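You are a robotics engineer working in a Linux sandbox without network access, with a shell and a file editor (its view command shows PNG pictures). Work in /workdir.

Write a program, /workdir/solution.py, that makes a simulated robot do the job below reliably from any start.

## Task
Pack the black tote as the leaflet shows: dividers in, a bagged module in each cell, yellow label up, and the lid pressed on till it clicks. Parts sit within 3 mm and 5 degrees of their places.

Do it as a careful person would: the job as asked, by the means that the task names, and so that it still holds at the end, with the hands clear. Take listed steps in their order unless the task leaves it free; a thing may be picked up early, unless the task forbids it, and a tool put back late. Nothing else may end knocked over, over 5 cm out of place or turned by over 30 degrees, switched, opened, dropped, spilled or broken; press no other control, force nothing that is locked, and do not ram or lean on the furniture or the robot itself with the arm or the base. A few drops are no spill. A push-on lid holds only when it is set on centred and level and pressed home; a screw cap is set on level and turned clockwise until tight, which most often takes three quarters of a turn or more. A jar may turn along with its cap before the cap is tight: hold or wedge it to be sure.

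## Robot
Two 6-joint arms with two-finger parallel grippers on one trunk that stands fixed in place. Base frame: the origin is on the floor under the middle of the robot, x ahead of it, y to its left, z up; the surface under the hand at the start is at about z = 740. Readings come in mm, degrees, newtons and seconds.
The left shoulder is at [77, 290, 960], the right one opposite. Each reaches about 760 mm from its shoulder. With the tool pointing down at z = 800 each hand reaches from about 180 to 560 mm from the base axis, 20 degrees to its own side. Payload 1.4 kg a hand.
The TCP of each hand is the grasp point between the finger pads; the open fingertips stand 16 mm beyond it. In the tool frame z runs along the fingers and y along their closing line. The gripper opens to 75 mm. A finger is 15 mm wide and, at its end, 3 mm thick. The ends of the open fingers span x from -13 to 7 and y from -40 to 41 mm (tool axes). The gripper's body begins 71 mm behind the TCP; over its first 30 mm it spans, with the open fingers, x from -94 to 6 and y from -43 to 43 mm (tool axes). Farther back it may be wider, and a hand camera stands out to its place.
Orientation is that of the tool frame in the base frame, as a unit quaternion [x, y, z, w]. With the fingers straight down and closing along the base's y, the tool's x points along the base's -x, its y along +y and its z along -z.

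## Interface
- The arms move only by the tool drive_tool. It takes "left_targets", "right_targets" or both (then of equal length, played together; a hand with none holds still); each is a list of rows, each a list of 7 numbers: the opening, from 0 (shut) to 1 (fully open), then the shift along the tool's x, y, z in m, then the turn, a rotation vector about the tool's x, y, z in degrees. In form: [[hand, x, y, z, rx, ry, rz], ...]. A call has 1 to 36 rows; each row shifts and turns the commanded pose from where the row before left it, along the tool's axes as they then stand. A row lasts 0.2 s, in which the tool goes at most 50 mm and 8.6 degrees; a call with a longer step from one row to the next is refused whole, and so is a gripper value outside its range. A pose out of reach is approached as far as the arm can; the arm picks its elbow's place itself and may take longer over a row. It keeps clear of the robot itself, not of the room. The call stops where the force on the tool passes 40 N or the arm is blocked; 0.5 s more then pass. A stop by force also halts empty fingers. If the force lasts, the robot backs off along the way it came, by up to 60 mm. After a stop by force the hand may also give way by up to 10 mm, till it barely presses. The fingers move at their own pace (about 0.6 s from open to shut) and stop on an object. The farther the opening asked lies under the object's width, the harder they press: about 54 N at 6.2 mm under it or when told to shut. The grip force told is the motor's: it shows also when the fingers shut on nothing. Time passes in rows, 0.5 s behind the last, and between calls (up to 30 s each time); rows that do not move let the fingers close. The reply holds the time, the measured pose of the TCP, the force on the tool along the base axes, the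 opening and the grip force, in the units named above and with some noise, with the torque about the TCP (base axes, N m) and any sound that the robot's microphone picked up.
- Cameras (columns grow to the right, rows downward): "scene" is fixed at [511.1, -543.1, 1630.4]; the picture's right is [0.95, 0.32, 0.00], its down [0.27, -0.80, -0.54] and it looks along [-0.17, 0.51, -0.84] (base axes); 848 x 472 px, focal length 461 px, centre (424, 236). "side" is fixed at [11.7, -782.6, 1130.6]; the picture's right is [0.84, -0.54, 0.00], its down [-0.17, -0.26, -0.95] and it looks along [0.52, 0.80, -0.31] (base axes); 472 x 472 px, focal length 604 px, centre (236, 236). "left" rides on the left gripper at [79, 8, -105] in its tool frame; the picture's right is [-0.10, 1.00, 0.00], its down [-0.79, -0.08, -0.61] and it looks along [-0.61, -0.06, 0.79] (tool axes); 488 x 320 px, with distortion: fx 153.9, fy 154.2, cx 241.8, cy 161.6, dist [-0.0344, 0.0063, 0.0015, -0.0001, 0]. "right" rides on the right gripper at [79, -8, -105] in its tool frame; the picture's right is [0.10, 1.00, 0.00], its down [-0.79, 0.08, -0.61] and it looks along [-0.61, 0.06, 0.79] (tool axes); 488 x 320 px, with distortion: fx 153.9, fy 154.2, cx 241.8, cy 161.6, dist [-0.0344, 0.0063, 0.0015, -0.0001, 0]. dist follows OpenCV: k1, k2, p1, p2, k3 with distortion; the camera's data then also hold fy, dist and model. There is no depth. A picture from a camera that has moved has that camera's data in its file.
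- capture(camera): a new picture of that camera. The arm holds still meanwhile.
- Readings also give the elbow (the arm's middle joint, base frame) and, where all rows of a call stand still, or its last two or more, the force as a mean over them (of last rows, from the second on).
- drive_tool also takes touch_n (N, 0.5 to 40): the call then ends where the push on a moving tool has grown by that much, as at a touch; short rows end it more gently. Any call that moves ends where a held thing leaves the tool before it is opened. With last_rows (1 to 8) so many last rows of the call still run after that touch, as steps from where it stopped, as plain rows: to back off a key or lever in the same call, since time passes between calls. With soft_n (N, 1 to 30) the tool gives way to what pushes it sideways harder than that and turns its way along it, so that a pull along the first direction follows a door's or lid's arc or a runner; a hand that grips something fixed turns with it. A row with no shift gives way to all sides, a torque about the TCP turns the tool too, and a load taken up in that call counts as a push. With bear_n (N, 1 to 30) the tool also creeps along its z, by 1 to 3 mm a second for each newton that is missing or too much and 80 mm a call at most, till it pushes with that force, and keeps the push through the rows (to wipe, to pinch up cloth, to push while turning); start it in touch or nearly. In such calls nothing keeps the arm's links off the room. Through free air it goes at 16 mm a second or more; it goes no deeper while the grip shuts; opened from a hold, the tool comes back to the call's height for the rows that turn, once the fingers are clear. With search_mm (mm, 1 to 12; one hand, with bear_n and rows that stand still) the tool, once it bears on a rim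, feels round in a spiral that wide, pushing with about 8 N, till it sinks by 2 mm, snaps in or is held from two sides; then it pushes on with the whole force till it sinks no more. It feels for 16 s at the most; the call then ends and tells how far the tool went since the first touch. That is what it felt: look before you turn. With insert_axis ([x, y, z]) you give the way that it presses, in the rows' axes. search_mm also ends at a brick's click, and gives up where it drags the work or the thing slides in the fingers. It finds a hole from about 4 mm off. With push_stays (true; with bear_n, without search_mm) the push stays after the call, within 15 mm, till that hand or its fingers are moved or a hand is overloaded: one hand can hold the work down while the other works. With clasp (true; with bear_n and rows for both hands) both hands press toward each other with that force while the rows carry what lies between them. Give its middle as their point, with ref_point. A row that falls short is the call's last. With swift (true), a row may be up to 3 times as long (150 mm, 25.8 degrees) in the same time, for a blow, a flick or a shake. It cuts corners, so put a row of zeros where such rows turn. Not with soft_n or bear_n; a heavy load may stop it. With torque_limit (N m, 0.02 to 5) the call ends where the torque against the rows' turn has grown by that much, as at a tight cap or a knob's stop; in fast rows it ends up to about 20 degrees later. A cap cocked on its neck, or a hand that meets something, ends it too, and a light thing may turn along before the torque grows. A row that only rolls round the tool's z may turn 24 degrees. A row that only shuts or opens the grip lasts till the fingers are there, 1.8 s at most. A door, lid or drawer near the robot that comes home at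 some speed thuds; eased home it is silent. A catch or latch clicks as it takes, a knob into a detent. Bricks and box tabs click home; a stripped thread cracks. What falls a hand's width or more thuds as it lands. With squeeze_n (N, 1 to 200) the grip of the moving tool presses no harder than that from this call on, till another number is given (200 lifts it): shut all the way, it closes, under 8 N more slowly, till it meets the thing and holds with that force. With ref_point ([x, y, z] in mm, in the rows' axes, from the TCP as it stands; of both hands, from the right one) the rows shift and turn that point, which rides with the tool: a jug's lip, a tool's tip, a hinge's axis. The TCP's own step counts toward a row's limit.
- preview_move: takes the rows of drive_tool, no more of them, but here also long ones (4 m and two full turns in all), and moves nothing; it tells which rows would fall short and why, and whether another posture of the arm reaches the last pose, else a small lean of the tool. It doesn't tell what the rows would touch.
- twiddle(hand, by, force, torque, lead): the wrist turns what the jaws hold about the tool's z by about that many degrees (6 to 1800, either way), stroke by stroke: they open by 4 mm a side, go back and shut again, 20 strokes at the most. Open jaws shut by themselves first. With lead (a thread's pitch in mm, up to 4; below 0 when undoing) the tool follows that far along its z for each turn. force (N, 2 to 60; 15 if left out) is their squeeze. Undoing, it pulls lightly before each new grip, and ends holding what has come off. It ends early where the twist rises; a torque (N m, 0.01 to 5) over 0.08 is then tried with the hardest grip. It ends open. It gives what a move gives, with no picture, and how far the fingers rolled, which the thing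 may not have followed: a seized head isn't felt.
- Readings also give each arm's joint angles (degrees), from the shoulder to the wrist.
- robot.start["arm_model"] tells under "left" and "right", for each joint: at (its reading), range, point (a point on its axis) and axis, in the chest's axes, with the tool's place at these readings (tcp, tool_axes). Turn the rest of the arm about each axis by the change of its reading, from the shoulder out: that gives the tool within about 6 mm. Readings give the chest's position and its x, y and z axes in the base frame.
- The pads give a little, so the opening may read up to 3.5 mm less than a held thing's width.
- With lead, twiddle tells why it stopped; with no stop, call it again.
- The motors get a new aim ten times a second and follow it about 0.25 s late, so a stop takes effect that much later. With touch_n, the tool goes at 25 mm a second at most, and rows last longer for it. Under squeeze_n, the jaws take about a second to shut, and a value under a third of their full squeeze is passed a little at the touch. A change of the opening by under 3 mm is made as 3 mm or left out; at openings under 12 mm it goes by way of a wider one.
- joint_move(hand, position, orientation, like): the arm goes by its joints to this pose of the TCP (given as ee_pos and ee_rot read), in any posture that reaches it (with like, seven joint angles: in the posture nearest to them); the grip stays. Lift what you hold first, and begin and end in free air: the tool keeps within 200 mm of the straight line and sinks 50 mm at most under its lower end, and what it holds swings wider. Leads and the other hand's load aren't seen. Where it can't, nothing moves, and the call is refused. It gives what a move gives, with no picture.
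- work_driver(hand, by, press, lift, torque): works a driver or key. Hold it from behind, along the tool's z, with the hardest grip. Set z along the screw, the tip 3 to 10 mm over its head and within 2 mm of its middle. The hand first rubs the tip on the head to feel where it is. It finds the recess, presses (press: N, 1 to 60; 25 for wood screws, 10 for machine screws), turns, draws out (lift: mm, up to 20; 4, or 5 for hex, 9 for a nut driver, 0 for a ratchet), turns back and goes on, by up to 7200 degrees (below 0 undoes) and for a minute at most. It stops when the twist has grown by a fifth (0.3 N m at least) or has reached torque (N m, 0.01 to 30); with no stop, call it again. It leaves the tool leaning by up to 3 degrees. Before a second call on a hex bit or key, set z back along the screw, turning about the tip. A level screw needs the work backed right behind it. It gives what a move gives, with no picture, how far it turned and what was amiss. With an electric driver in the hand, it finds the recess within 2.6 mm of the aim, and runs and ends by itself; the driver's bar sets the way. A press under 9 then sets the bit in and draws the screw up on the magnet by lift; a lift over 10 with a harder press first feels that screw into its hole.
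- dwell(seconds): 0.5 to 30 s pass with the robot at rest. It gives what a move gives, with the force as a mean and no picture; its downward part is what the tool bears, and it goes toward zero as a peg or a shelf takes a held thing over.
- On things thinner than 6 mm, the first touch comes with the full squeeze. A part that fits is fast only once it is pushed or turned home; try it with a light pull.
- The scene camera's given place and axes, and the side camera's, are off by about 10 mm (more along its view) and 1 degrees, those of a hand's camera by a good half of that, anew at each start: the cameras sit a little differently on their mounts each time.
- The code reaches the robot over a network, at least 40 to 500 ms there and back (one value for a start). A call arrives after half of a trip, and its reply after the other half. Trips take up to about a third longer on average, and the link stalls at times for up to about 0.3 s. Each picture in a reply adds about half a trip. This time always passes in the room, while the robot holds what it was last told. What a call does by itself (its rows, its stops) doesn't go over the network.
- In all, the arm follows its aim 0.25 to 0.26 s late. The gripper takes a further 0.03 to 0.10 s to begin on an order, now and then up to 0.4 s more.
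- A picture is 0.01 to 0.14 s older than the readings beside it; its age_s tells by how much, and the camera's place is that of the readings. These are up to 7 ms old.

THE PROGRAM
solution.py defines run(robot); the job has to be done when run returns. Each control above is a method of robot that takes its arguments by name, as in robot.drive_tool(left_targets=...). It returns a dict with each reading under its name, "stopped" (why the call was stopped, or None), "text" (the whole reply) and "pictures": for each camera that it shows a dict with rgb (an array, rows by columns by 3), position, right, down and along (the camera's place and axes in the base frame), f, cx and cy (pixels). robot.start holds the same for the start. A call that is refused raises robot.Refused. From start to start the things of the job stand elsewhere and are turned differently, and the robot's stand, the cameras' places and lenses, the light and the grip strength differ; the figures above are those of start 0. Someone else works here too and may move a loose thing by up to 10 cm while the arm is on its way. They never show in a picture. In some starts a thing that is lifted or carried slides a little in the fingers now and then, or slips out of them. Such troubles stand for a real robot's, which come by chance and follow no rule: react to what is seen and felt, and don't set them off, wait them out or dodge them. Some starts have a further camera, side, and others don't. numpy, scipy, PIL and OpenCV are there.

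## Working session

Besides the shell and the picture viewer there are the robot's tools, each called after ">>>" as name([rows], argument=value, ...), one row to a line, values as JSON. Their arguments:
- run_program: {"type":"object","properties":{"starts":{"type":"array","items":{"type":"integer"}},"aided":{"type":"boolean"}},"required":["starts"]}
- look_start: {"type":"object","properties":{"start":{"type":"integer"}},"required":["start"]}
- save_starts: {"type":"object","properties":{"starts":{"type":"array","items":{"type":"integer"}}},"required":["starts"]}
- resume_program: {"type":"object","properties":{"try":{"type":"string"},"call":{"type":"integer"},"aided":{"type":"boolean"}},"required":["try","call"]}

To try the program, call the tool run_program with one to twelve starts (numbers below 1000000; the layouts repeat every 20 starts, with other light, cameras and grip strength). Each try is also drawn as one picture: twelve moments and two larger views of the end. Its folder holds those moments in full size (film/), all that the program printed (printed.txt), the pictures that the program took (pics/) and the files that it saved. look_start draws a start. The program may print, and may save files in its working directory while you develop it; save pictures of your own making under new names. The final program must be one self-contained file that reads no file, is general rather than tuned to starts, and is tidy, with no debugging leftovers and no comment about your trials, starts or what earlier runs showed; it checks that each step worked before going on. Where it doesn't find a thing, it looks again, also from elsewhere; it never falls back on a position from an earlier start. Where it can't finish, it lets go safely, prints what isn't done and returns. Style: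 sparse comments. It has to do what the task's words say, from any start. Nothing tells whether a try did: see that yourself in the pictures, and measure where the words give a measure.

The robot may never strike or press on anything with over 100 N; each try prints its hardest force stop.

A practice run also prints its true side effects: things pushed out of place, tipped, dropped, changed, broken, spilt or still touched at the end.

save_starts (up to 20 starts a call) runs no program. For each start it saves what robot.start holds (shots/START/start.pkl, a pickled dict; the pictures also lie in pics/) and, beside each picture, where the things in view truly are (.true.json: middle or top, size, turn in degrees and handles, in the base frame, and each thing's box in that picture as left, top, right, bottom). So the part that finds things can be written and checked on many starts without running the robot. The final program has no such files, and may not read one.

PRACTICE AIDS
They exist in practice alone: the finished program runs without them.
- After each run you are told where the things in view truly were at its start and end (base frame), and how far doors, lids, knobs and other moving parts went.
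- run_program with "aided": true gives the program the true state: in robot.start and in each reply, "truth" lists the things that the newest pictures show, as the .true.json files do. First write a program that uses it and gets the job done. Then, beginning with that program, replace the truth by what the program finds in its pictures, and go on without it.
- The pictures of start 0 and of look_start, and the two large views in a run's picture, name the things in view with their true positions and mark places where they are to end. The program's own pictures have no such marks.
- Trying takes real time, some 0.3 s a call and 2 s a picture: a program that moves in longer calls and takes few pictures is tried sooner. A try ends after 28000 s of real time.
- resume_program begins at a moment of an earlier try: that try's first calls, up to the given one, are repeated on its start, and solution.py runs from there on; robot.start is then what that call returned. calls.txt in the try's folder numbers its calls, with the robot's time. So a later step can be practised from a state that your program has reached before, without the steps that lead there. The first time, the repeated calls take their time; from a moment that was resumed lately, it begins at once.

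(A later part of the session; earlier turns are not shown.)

View /workdir/tmp/scene0.png

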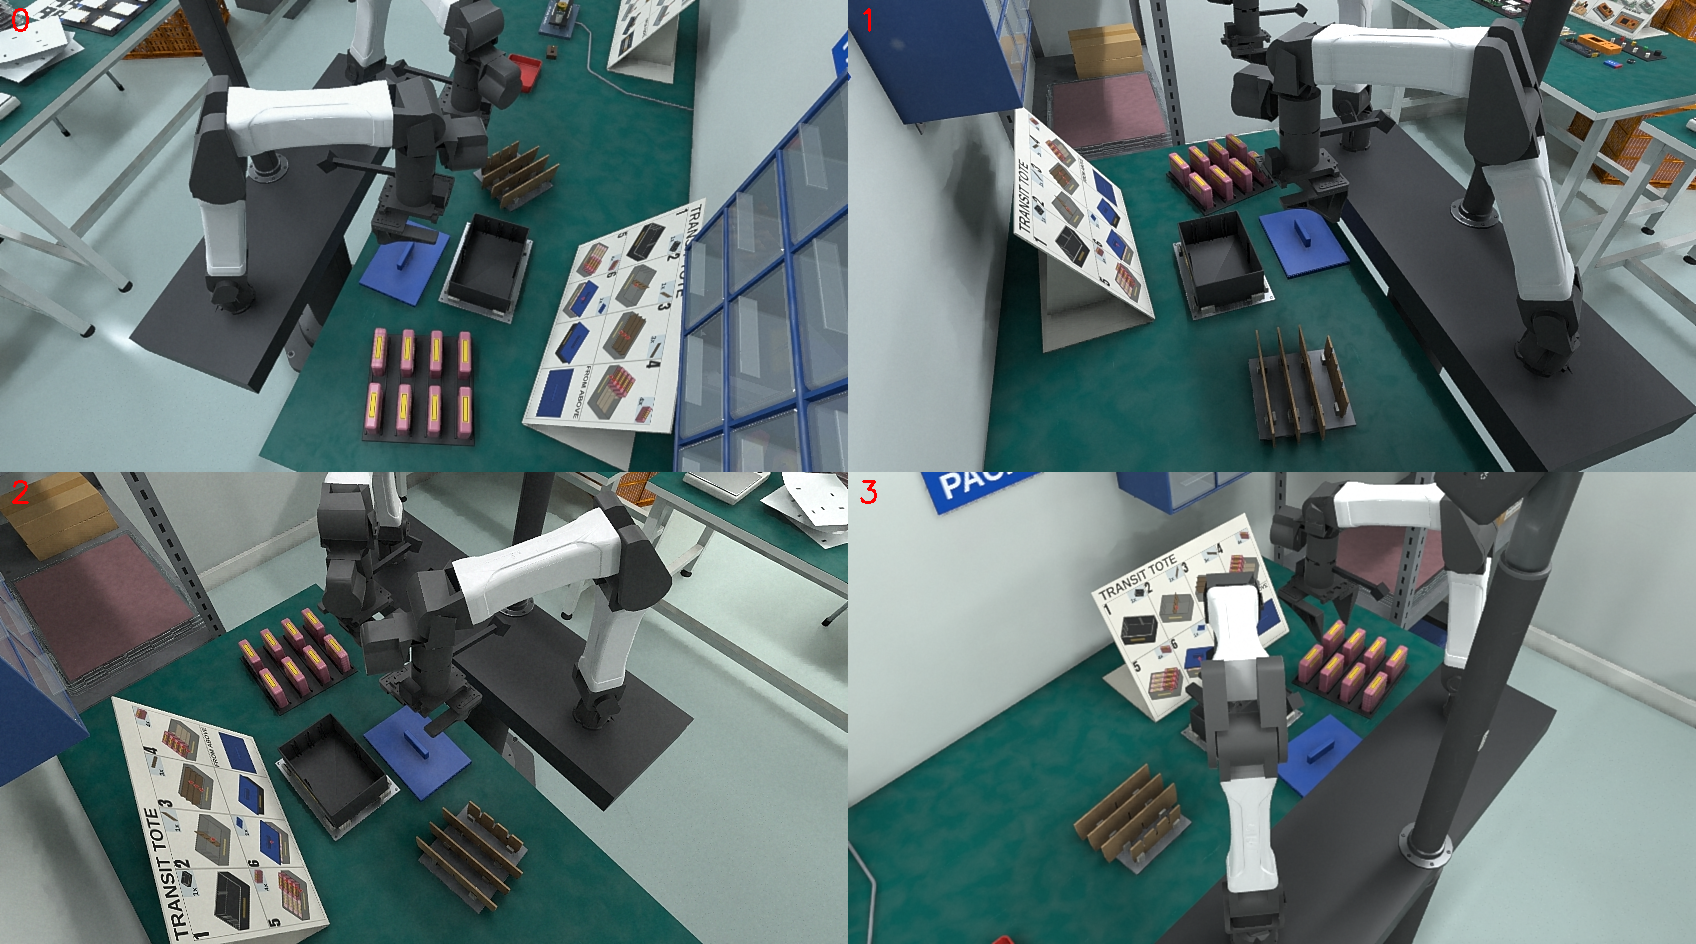

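View /workdir/tmp/scene4.png

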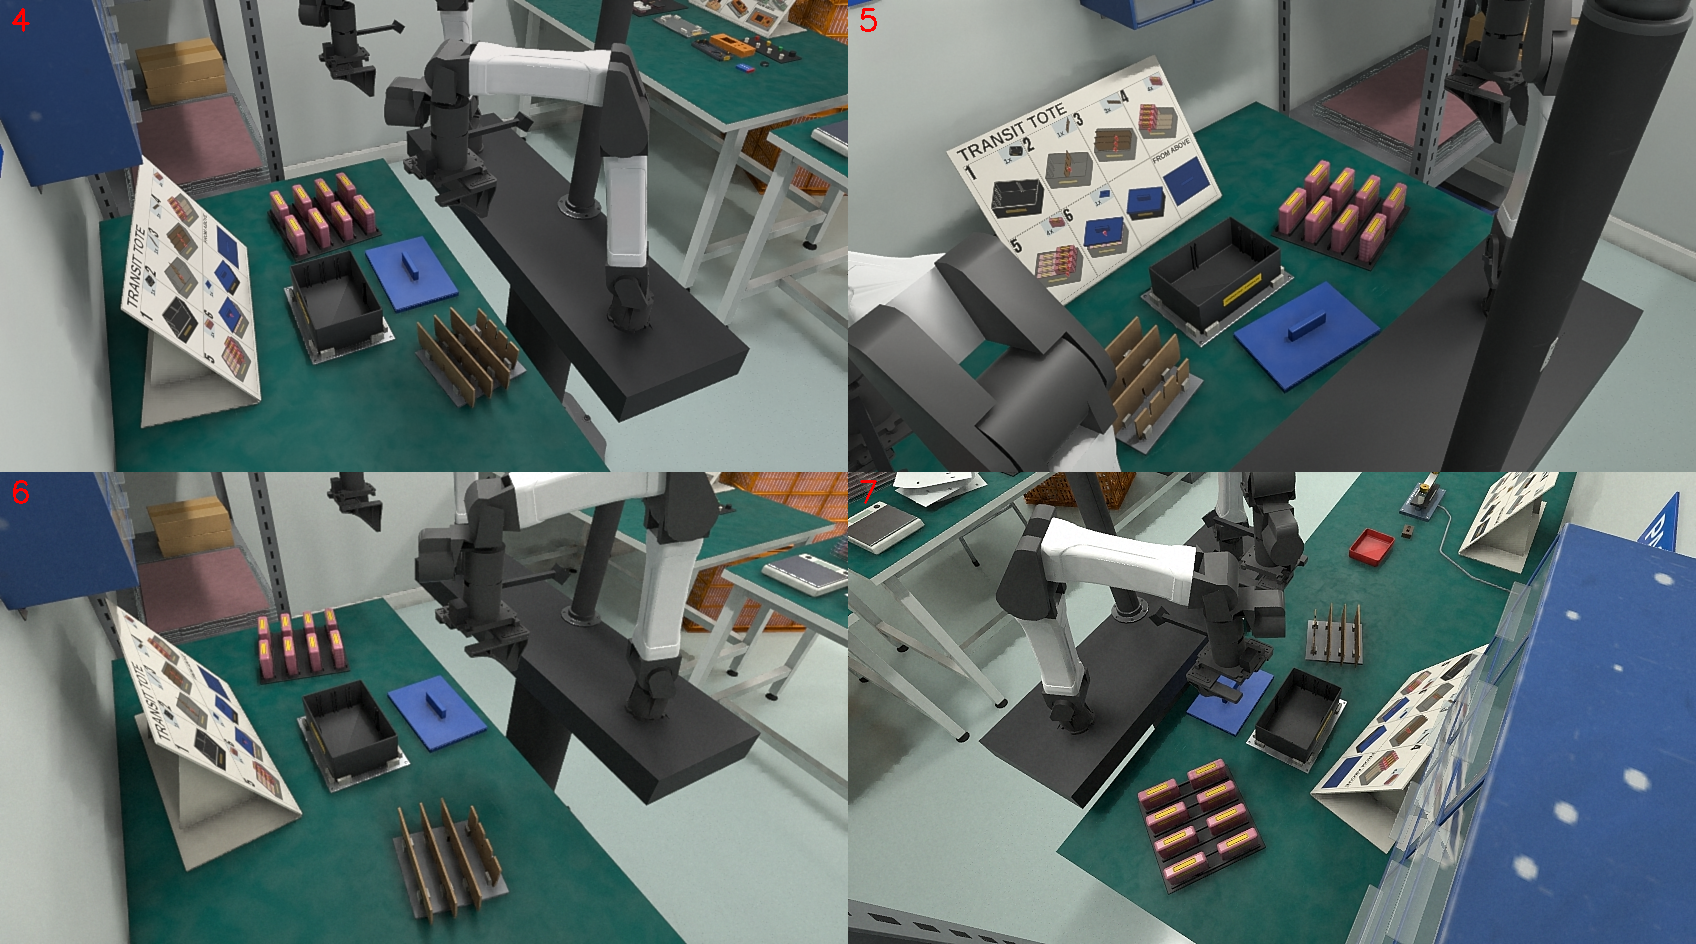

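```bash
cd /workdir; python3 -c "
import pickle,cv2,numpy as np
ims=[]
for i in range(20):
    s=pickle.load(open(f'shots/{i}/start.pkl','rb'))
    im=s['pictures']['side']['rgb'][:,:,::-1].copy()
    print(i,im.shape,s['pictures']['side']['position'],s['pictures']['side']['f'])
    im=cv2.resize(im,(400,400),interpolation=cv2.INTER_AREA)
    cv2.putText(im,str(i),(10,30),0,1,(0,0,255),2)
    ims.append(im)
cv2.imwrite('tmp/sides.png',np.vstack([np.hstack(ims[k:k+5]) for k in range(0,20,5)]))
s=pickle.load(open(f'shots/5/start.pkl','rb'))
im=s['pictures']['scene']['rgb'][:,:,::-1]
cv2.imwrite('tmp/z.png',cv2.resize(im[40:460,80:580],None,fx=3,fy=3,interpolation=cv2.INTER_CUBIC))
"
```

```text
0 (472, 472, 3) [  11.7 -782.6 1130.6] 604.0
1 (472, 472, 3) [  21.6 -915.8 1162.6] 593.0
2 (472, 472, 3) [ 357.9  882.7 1142.9] 428.3
3 (472, 472, 3) [ 138.3 -896.4 1094.6] 514.3
4 (472, 472, 3) [ 103.4 1081.6 1275.6] 626.7
5 (472, 472, 3) [ -173.  -1182.1  1165.6] 648.4
6 (472, 472, 3) [  -59.9 -1288.2  1868. ] 648.4
7 (472, 472, 3) [ 263.1  775.5 1202.9] 591.1
8 (472, 472, 3) [  99.2  774.4 1177.8] 597.9
9 (472, 472, 3) [ 252.7  803.6 1156. ] 519.1
10 (472, 472, 3) [ 114.1  866.9 1104.7] 601.3
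11 (472, 472, 3) [   40.7 -1195.5  1197.7] 648.4
12 (472, 472, 3) [ 545.   849.3 1200. ] 479.3
13 (472, 472, 3) [ -10.6 -775.2 1142. ] 648.4
14 (472, 472, 3) [ -68.3 1522.  1312.1] 648.4
15 (472, 472, 3) [ -82.7 1066.6 1220.4] 648.4
16 (472, 472, 3) [ -125.5 -1115.4  1121.3] 648.4
17 (472, 472, 3) [ 357.9 -919.8 1286.6] 578.0
18 (472, 472, 3) [   6.7 -758.8 1114.7] 593.7
19 (472, 472, 3) [ 114.1 1209.7 1157.8] 591.8
```

View /workdir/tmp/sides.png

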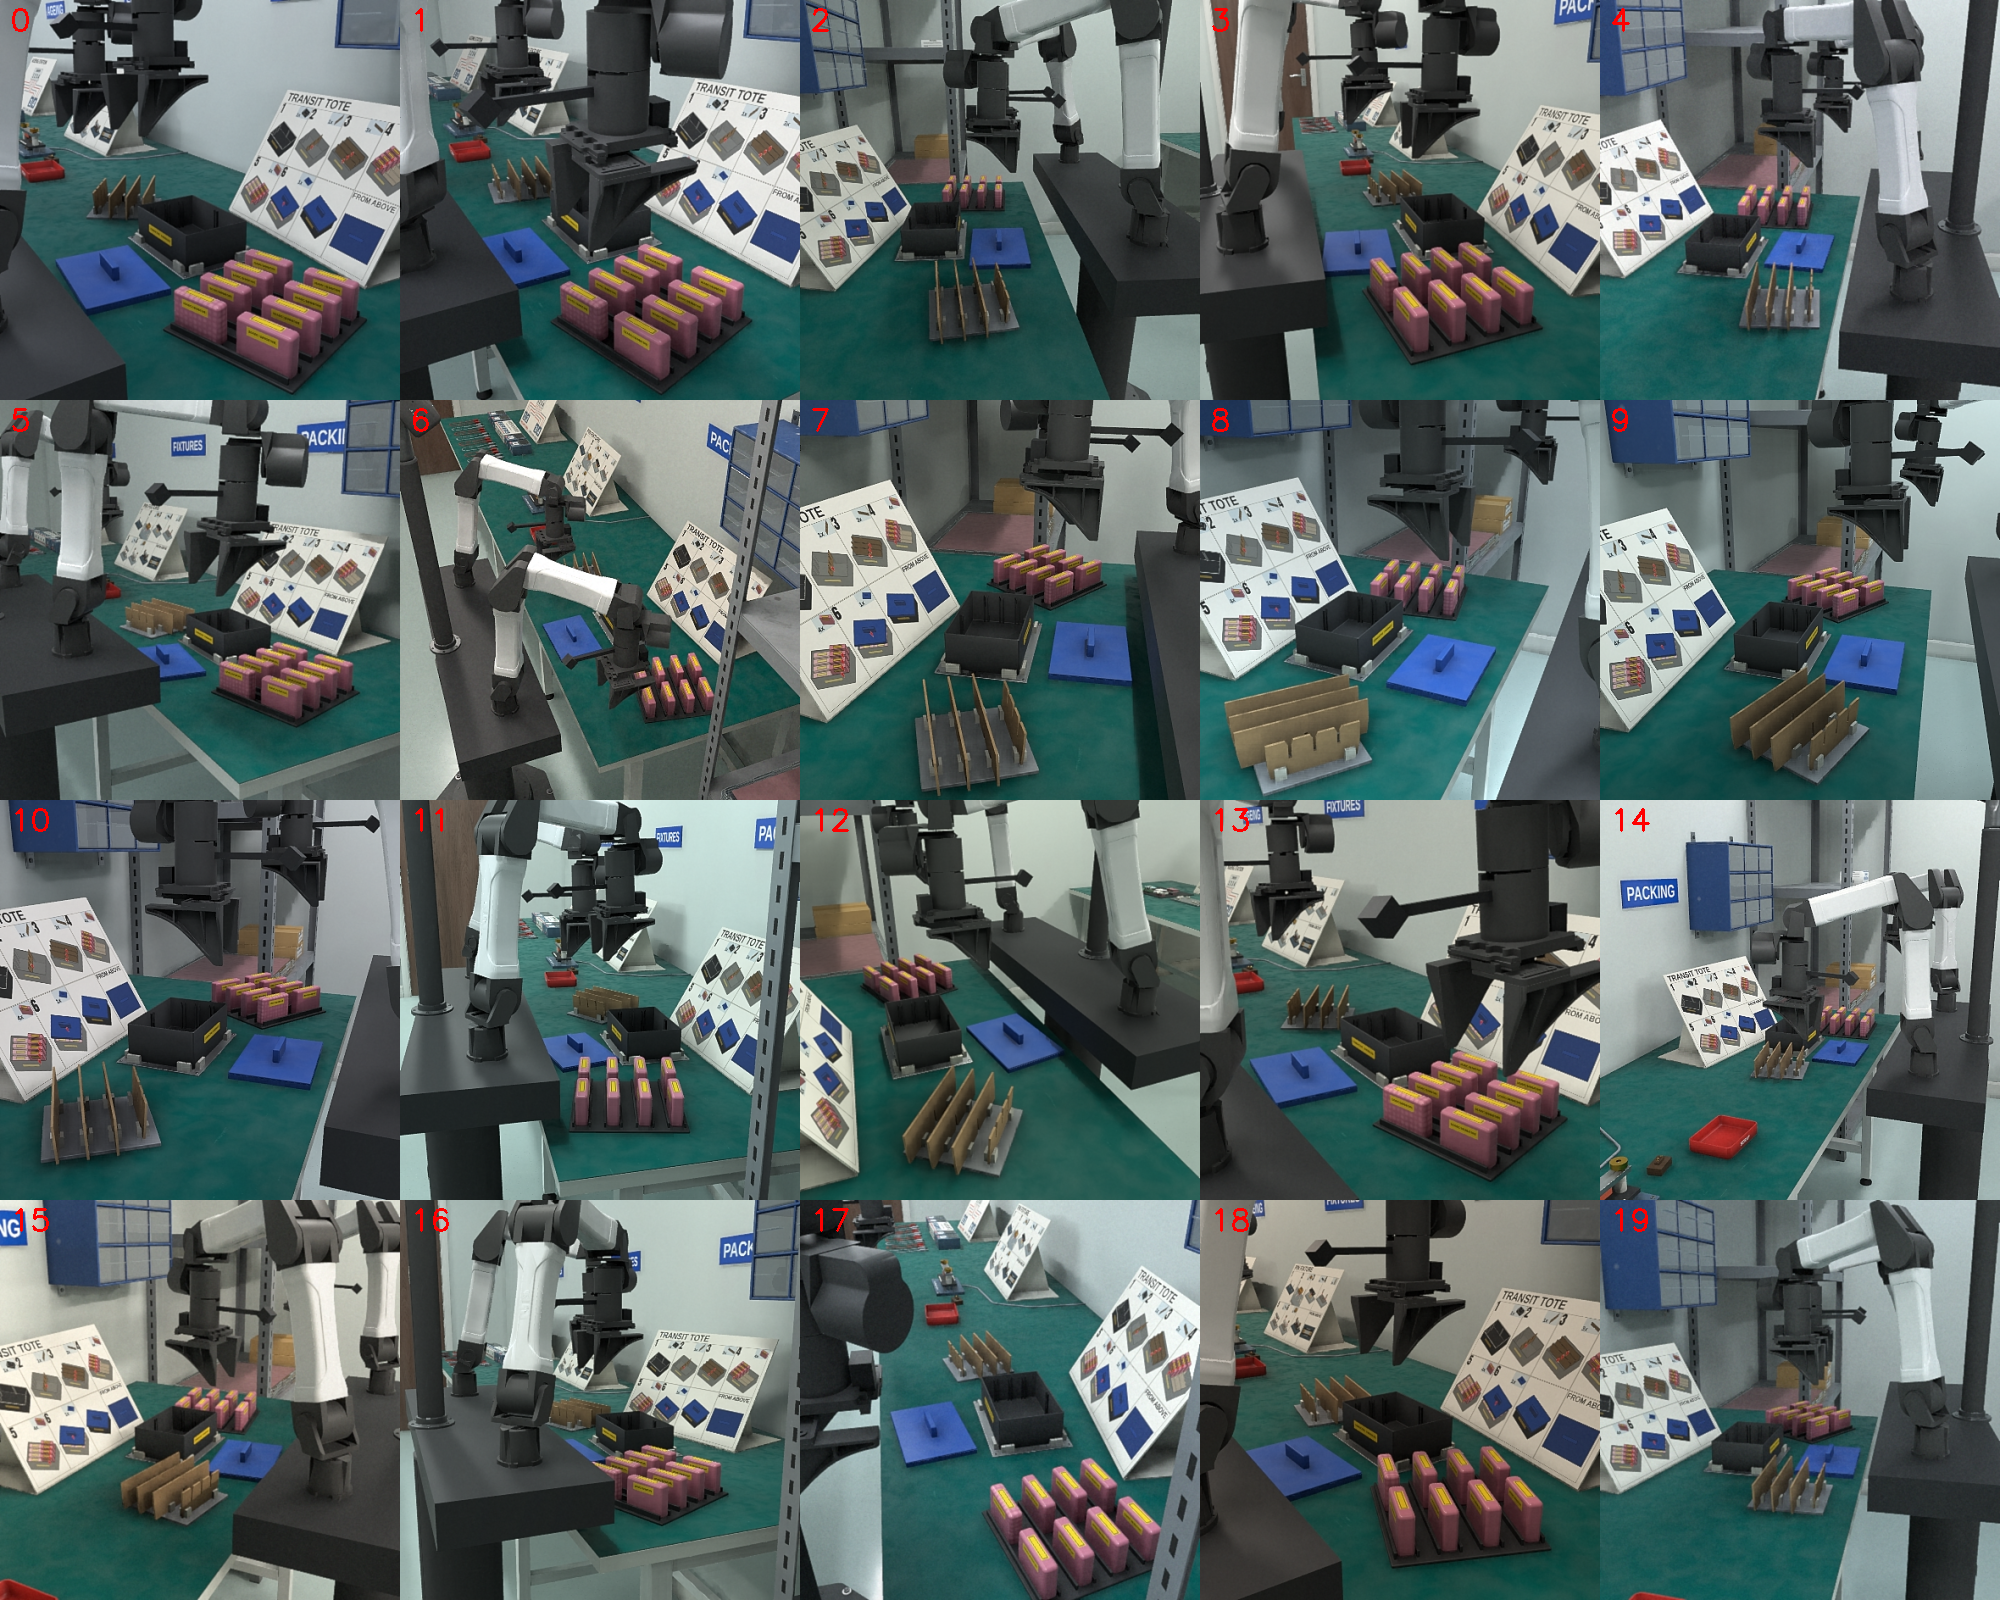

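View /workdir/tmp/z.png

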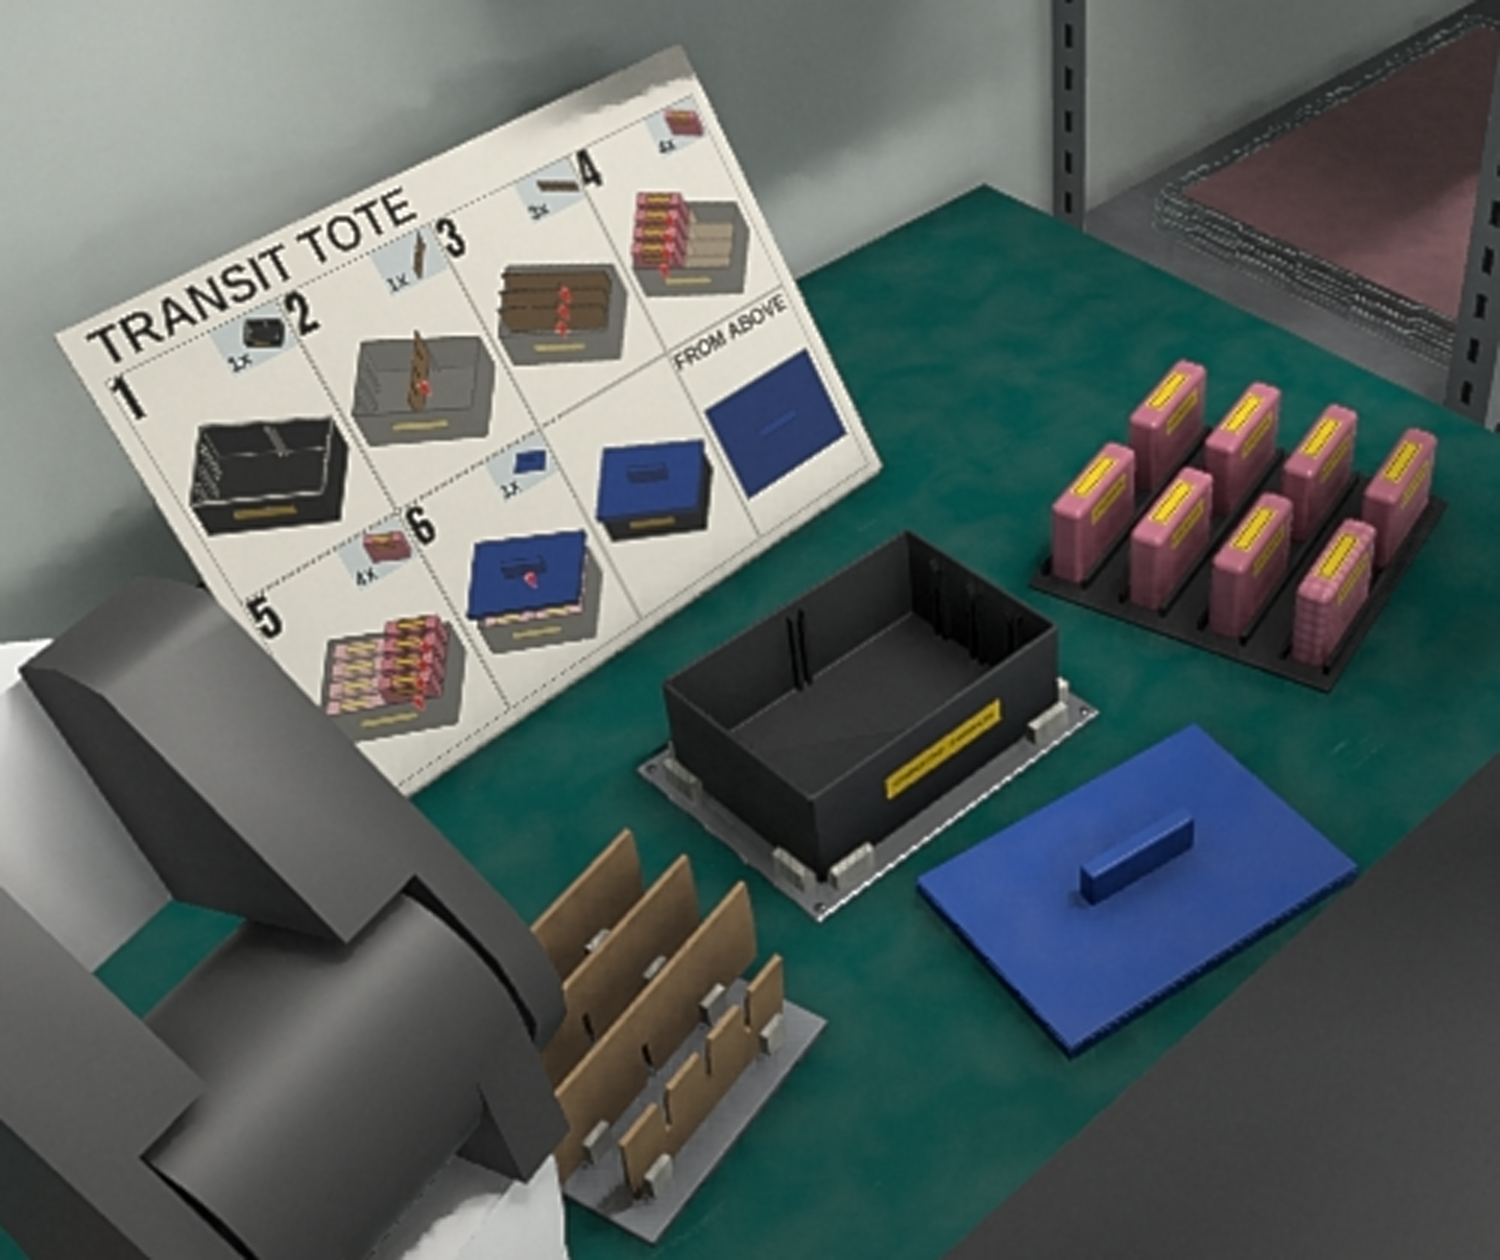

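```bash
cd /workdir; python3 -c "
import pickle,cv2,numpy as np
ims=[]
for i in (0,2,3,17):
    s=pickle.load(open(f'shots/{i}/start.pkl','rb'))
    ims.append(np.hstack([s['pictures'][c]['rgb'][:,:,::-1] for c in ('left','right')]))
cv2.imwrite('tmp/z.png',cv2.resize(np.vstack(ims[:2]),None,fx=2,fy=2,interpolation=cv2.INTER_CUBIC))
"; cat shots/0/pics/000_left.true.json | head -c 600
```

```text
{"time_s": 0.0, "things": [{"name": "short divider", "centre": [426.0, 283.0, 772.0], "size": [119.0, 3.0, 52.0], "yaw": -126.0, "tilt": 4, "foot_top_z": [746.0, 798.0], "box": [290, 130, 334, 164]}, {"name": "long divider", "centre": [458.0, 261.0, 772.0], "size": [177.0, 3.0, 52.0], "yaw": -126.0, "tilt": 3, "foot_top_z": [746.0, 798.0], "box": [272, 135, 320, 168]}, {"name": "long divider", "centre": [487.0, 240.0, 772.0], "size": [177.0, 3.0, 52.0], "yaw": -126.0, "tilt": 3, "foot_top_z": [746.0, 798.0], "box": [262, 146, 287, 173]}, {"name": "long divider", "centre": [516.0, 219.0, 772.0]
```

View /workdir/tmp/z.png

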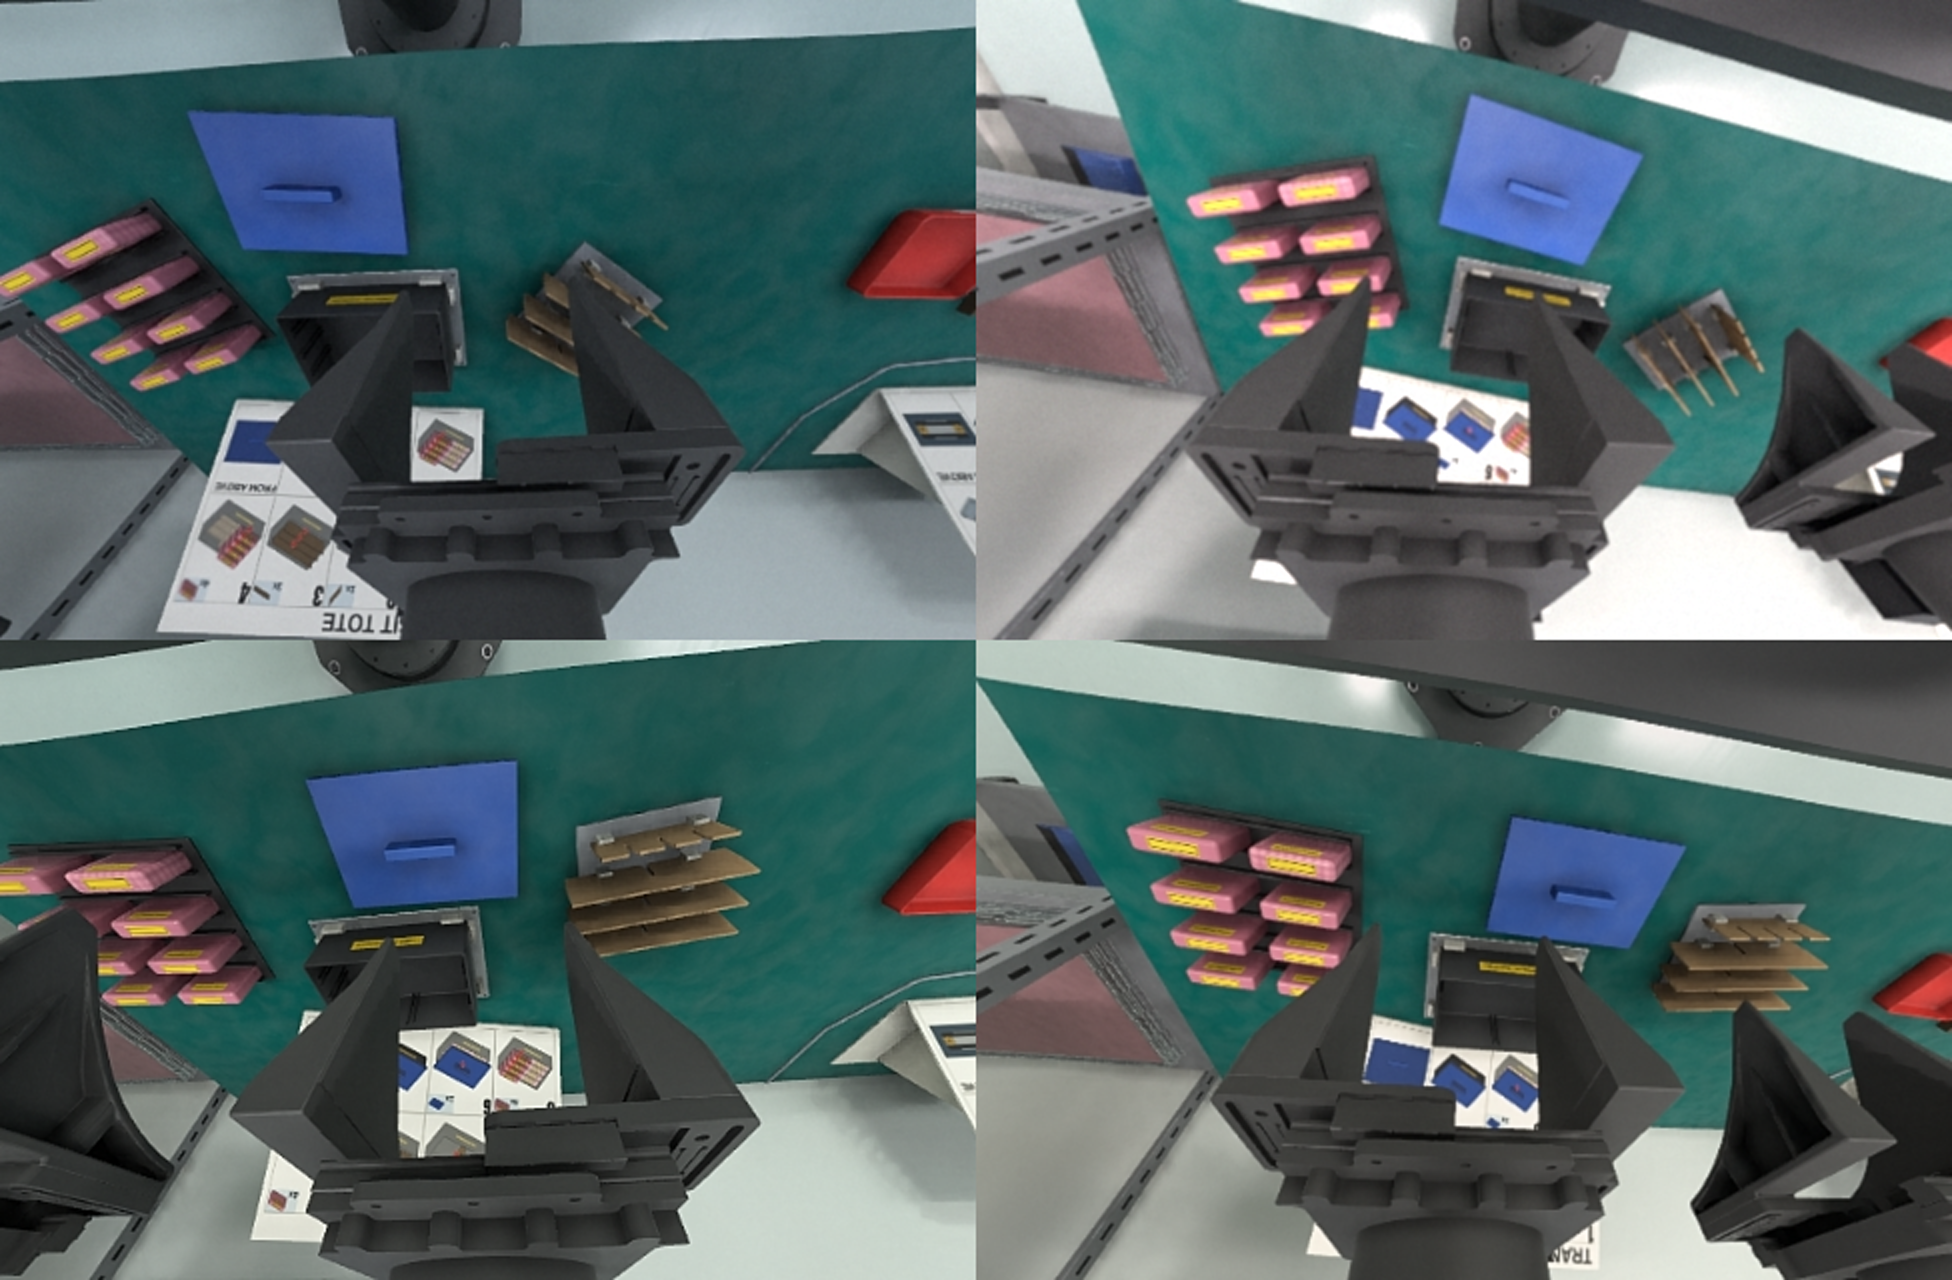

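```bash
mkdir -p /workdir/dev && cd /workdir && cat > dev/base.py <<'EOF'
import numpy as np, cv2, pickle, time
from scipy.spatial.transform import Rotation as Rot

DOWN = np.diag([-1.0, 1.0, -1.0])
def rz(a): return Rot.from_euler('z', a, degrees=True).as_matrix()
def ry(a): return Rot.from_euler('y', a, degrees=True).as_matrix()
def rx(a): return Rot.from_euler('x', a, degrees=True).as_matrix()

class Dev:
    def __init__(s, robot):
        s.r = robot; s.last = robot.start; s.log = []
        s.cmd = {h: s.pose(h) for h in ('left', 'right')}
        s.open = {'left': 1.0, 'right': 1.0}
    def pose(s, h, rep=None):
        rep = rep or s.last
        return np.array(rep[h + '_ee_pos'], float), Rot.from_quat(rep[h + '_ee_rot']).as_matrix()
    def rows(s, p0, R0, p, R, o, step=45, astep=8):
        rv = Rot.from_matrix(R0.T @ R).as_rotvec(degrees=True)
        n = int(max(1, np.ceil(np.linalg.norm(p - p0) / step), np.ceil(np.linalg.norm(rv) / astep)))
        out = []; Rk = R0
        for k in range(n):
            out.append([o, *(Rk.T @ (p - p0) / n / 1000), *(rv / n)])
            Rk = Rk @ Rot.from_rotvec(rv / n, degrees=True).as_matrix()
        return [[float(x) for x in r] for r in out]
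    def keep(s, tag, rep):
        s.log.append((tag, rep))
        if 'left_ee_pos' in rep: s.last = rep
        return rep
    def go(s, h, p, R, o=None, frm='read', tag='go', extra=0, step=45, **kw):
        p = np.array(p, float)
        if o is not None: s.open[h] = o
        p0, R0 = s.pose(h) if frm == 'read' else s.cmd[h]
        rows = s.rows(p0, R0, p, R, s.open[h], step) + [[s.open[h], 0, 0, 0, 0, 0, 0]] * extra
        t0 = time.time()
        rep = s.keep(tag, s.r.drive_tool(**{h + '_targets': rows}, **kw))
        s.cmd[h] = (p, R)
        q, Q = s.pose(h)
        print(tag, h, 'rows', len(rows), 'err', np.round(q - p, 1), np.round(Rot.from_matrix(Q @ R.T).as_rotvec(degrees=True), 2), 'F', rep[h + '_force'], 'gap', rep[h+'_finger_gap'], 'stop', rep['stopped'], list(rep.get('pictures', {})), 't', rep['t'], 'real %.1f' % (time.time() - t0))
        return rep
    def cap(s, c, tag='cap'):
        return s.keep(tag, s.r.capture(camera=c))
    def save(s):
        pickle.dump([('start', s.r.start)] + s.log, open('log.pkl', 'wb'))
EOF
cat dev/base.py > solution.py; cat >> solution.py <<'EOF'

def run(robot):
    d = Dev(robot)
    print([k for k in dir(robot) if not k.startswith('_')])
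    print(robot.start.get('truth'))
    p, R = d.pose('right')
    rep = d.go('right', p + [0, -200, 0], R)
    print(rep['text']); print(rep.keys())
    for k in range(3):
        rep = d.keep('zero', robot.drive_tool(right_targets=[[1, 0, 0, 0, 0, 0, 0]]))
        print(rep['right_ee_pos'], rep['right_ee_rot'], rep['t'])
    rep = d.cap('right'); print(rep['text']); print(rep.keys())
    rep = d.go('left', [470, -20, 880], DOWN, frm='cmd')
    for k in range(6):
        rep = d.keep('small', robot.drive_tool(left_targets=[[1, 0.001, 0, 0, 0, 0, 0]]))
        print(rep['left_ee_pos'], rep['left_ee_rot'], rep['t'])
    for k in range(6):
        rep = d.keep('small', robot.drive_tool(left_targets=[[1, -0.001, 0, 0, 0, 0, 0]]))
        print(rep['left_ee_pos'], rep['left_ee_rot'], rep['t'])
    d.cap('left')
    d.go('left', [520, -20, 860], DOWN, frm='cmd'); d.cap('left')
    d.go('left', [480, -20, 860], rz(-90) @ DOWN, frm='cmd'); d.cap('left')
    d.go('left', [480, -60, 840], rz(-90) @ DOWN, o=0, frm='cmd'); d.cap('left')
    d.go('left', [458, 261, 860], rz(-126) @ DOWN, o=0.4, frm='cmd'); d.cap('left')
    d.go('left', [500, 230, 860], rz(-36) @ DOWN, o=0.4, frm='cmd'); d.cap('left')
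    d.go('right', [437, -252, 860], rz(107) @ DOWN, o=0.6, frm='cmd'); d.cap('right')
    d.go('right', [480, -20, 860], rz(90) @ DOWN, o=0.3, frm='cmd'); d.cap('right')
    d.cap('scene'); d.cap('side')
    d.save()
EOF
```

```text
(no output)
```

>>> run_program(starts=[0], aided=true)

```text
start 0: the program ran to its end; ended at 33 s after 35 calls; force stops 0; side effects: none; picture: runs/002_start0/film.png
truly, at the start (base frame, mm): short divider middle [426.0, 283.0, 772.0], turned -126.0 degrees; long divider middle [458.0, 261.0, 772.0], turned -126.0 degrees; long divider middle [487.0, 240.0, 772.0], turned -126.0 degrees; long divider middle [516.0, 219.0, 772.0], turned -126.0 degrees; bagged module middle [334.0, -283.0, 774.0], turned -73.0 degrees; bagged module middle [386.0, -267.0, 774.0], turned -73.0 degrees; bagged module middle [437.0, -252.0, 774.0], turned -73.0 degrees; bagged module middle [489.0, -236.0, 774.0], turned -73.0 degrees; bagged module middle [365.0, -383.0, 774.0], turned -73.0 degrees; bagged module middle [416.0, -367.0, 774.0], turned -73.0 degrees; bagged module middle [468.0, -351.0, 774.0], turned -73.0 degrees; bagged module middle [519.0, -335.0, 774.0], turned -73.0 degrees; blue lid middle [301.0, -58.0, 758.0], turned -95.0 degrees; divider holder middle [471.0, 251.0, 751.0], turned -126.0 degrees; black tote middle [480.0, -20.0, 777.0], turned -90.0 degrees; bag holder middle [427.0, -309.0, 747.0], turned -73.0 degrees
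truly, at the end (base frame, mm): short divider middle [426.0, 283.0, 772.0], turned -126.0 degrees; long divider middle [458.0, 261.0, 772.0], turned -126.0 degrees; long divider middle [487.0, 240.0, 772.0], turned -126.0 degrees; long divider middle [516.0, 219.0, 772.0], turned -126.0 degrees; bagged module middle [334.0, -283.0, 774.0], turned -73.0 degrees; bagged module middle [386.0, -267.0, 774.0], turned -73.0 degrees; bagged module middle [437.0, -252.0, 774.0], turned -73.0 degrees; bagged module middle [489.0, -236.0, 774.0], turned -73.0 degrees; bagged module middle [365.0, -383.0, 774.0], turned -73.0 degrees; bagged module middle [416.0, -367.0, 774.0], turned -73.0 degrees; bagged module middle [468.0, -351.0, 774.0], turned -73.0 degrees; bagged module middle [519.0, -335.0, 774.0], turned -73.0 degrees; blue lid middle [301.0, -58.0, 758.0], turned -95.0 degrees; black tote middle [480.0, -20.0, 777.0], turned -90.0 degrees; divider holder middle [471.0, 251.0, 751.0], turned -126.0 degrees; tote leaflet middle [738.0, -110.0, 873.0], turned -95.0 degrees
rce: 0.1
right_joint angles: [-6.1, 5.0, 0.0, 92.1, 83.0, 90.5, -6.2]
right_elbow: [103.0, -304.0, 1223.0]
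right joints allow a turn about the tool's z of: [130.0, -120.0]
chest position: [-0.1, 0.0, 959.8]
chest axes: [[1.0, 0.0, 0.0], [0.0, 1.0, 0.0], [0.0, 0.0, 1.0]]
dict_keys(['stopped', 'text', 't', 'left_ee_pos', 'left_ee_rot', 'left_force', 'left_wrist_torque', 'left_finger_gap', 'left_finger_force', 'left_joint angles', 'left_elbow', 'right_ee_pos', 'right_ee_rot', 'right_force', 'right_wrist_torque', 'right_finger_gap', 'right_finger_force', 'right_joint angles', 'right_elbow', "right joints allow a turn about the tool's z of", 'chest position', 'chest axes', 'truth', 'pictures'])
[307.3, -332.9, 1012.2] [0.0, 1.0, -0.004, -0.001] 2.4
[307.3, -332.9, 1012.2] [0.0, 1.0, -0.004, -0.001] 3.2
[307.3, -332.9, 1012.2] [0.0, 1.0, -0.004, -0.001] 4.0
taken
dict_keys(['stopped', 'text', 'taken', 'truth', 'pictures'])
go left rows 6 err [-30.4  31.8  23.1] [-2.64 -3.44 -0.23] F [-6.0, 4.0, -3.0] gap 74.9 stop None [] t 5.8 real 1.0
[439.0, 10.9, 903.3] [0.002, 0.999, -0.023, 0.03] 6.7
[434.5, 13.3, 900.3] [0.001, 1.0, -0.017, 0.021] 7.5
[434.3, 13.0, 900.4] [0.001, 1.0, -0.017, 0.021] 8.3
[430.6, 13.9, 901.7] [0.001, 1.0, -0.014, 0.017] 9.1
[428.7, 14.7, 902.3] [0.001, 1.0, -0.012, 0.015] 10.0
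[427.1, 15.6, 902.3] [0.001, 1.0, -0.011, 0.013] 10.8
[427.7, 16.2, 902.1] [0.0, 1.0, -0.011, 0.013] 11.6
[428.9, 15.4, 903.4] [0.0, 1.0, -0.012, 0.016] 12.4
[432.2, 12.4, 906.2] [0.0, 1.0, -0.018, 0.023] 13.2
[436.7, 10.3, 905.9] [0.001, 0.999, -0.023, 0.03] 14.0
[437.8, 9.7, 905.8] [0.0, 0.999, -0.024, 0.031] 14.8
[439.6, 9.2, 905.9] [0.0, 0.999, -0.025, 0.035] 15.6
go left rows 2 err [-74.5  26.8  42.3] [-3.44 -4.7   0.  ] F [-2.9, 2.6, -1.7] gap 74.9 stop None [] t 16.6 real 0.6
go left rows 12 err [-91.3  42.5  40.9] [-0.16 -0.    0.49] F [4.7, -3.6, 1.2] gap 74.9 stop None [] t 20.0 real 1.9
go left rows 1 err [-91.3  41.8  44. ] [-0.65 -0.65 -0.08] F [-2.5, 2.8, -0.6] gap 0.0 stop None [] t 21.4 real 0.8
go left rows 8 err [-91.8  36.2  41.4] [-0.1  -0.05  1.03] F [2.7, -1.9, 0.8] gap 30.0 stop None [] t 23.8 real 1.6
go left rows 12 err [-90.8  35.9  42.4] [-0.21 -0.65  0.25] F [3.2, -0.9, 0.5] gap 30.0 stop None [] t 27.2 real 1.9
go right rows 14 err [-0.7 -1.4  2.1] [ 0.09 -0.07 -0.74] F [-0.7, -0.7, 0.8] gap 44.9 stop None [] t 30.7 real 2.1
go right rows 6 err [10.8 -7.4  2.9] [ 3.   -3.97  1.38] F [-2.0, -1.6, -2.8] gap 23.0 stop None [] t 32.7 real 1.3
```

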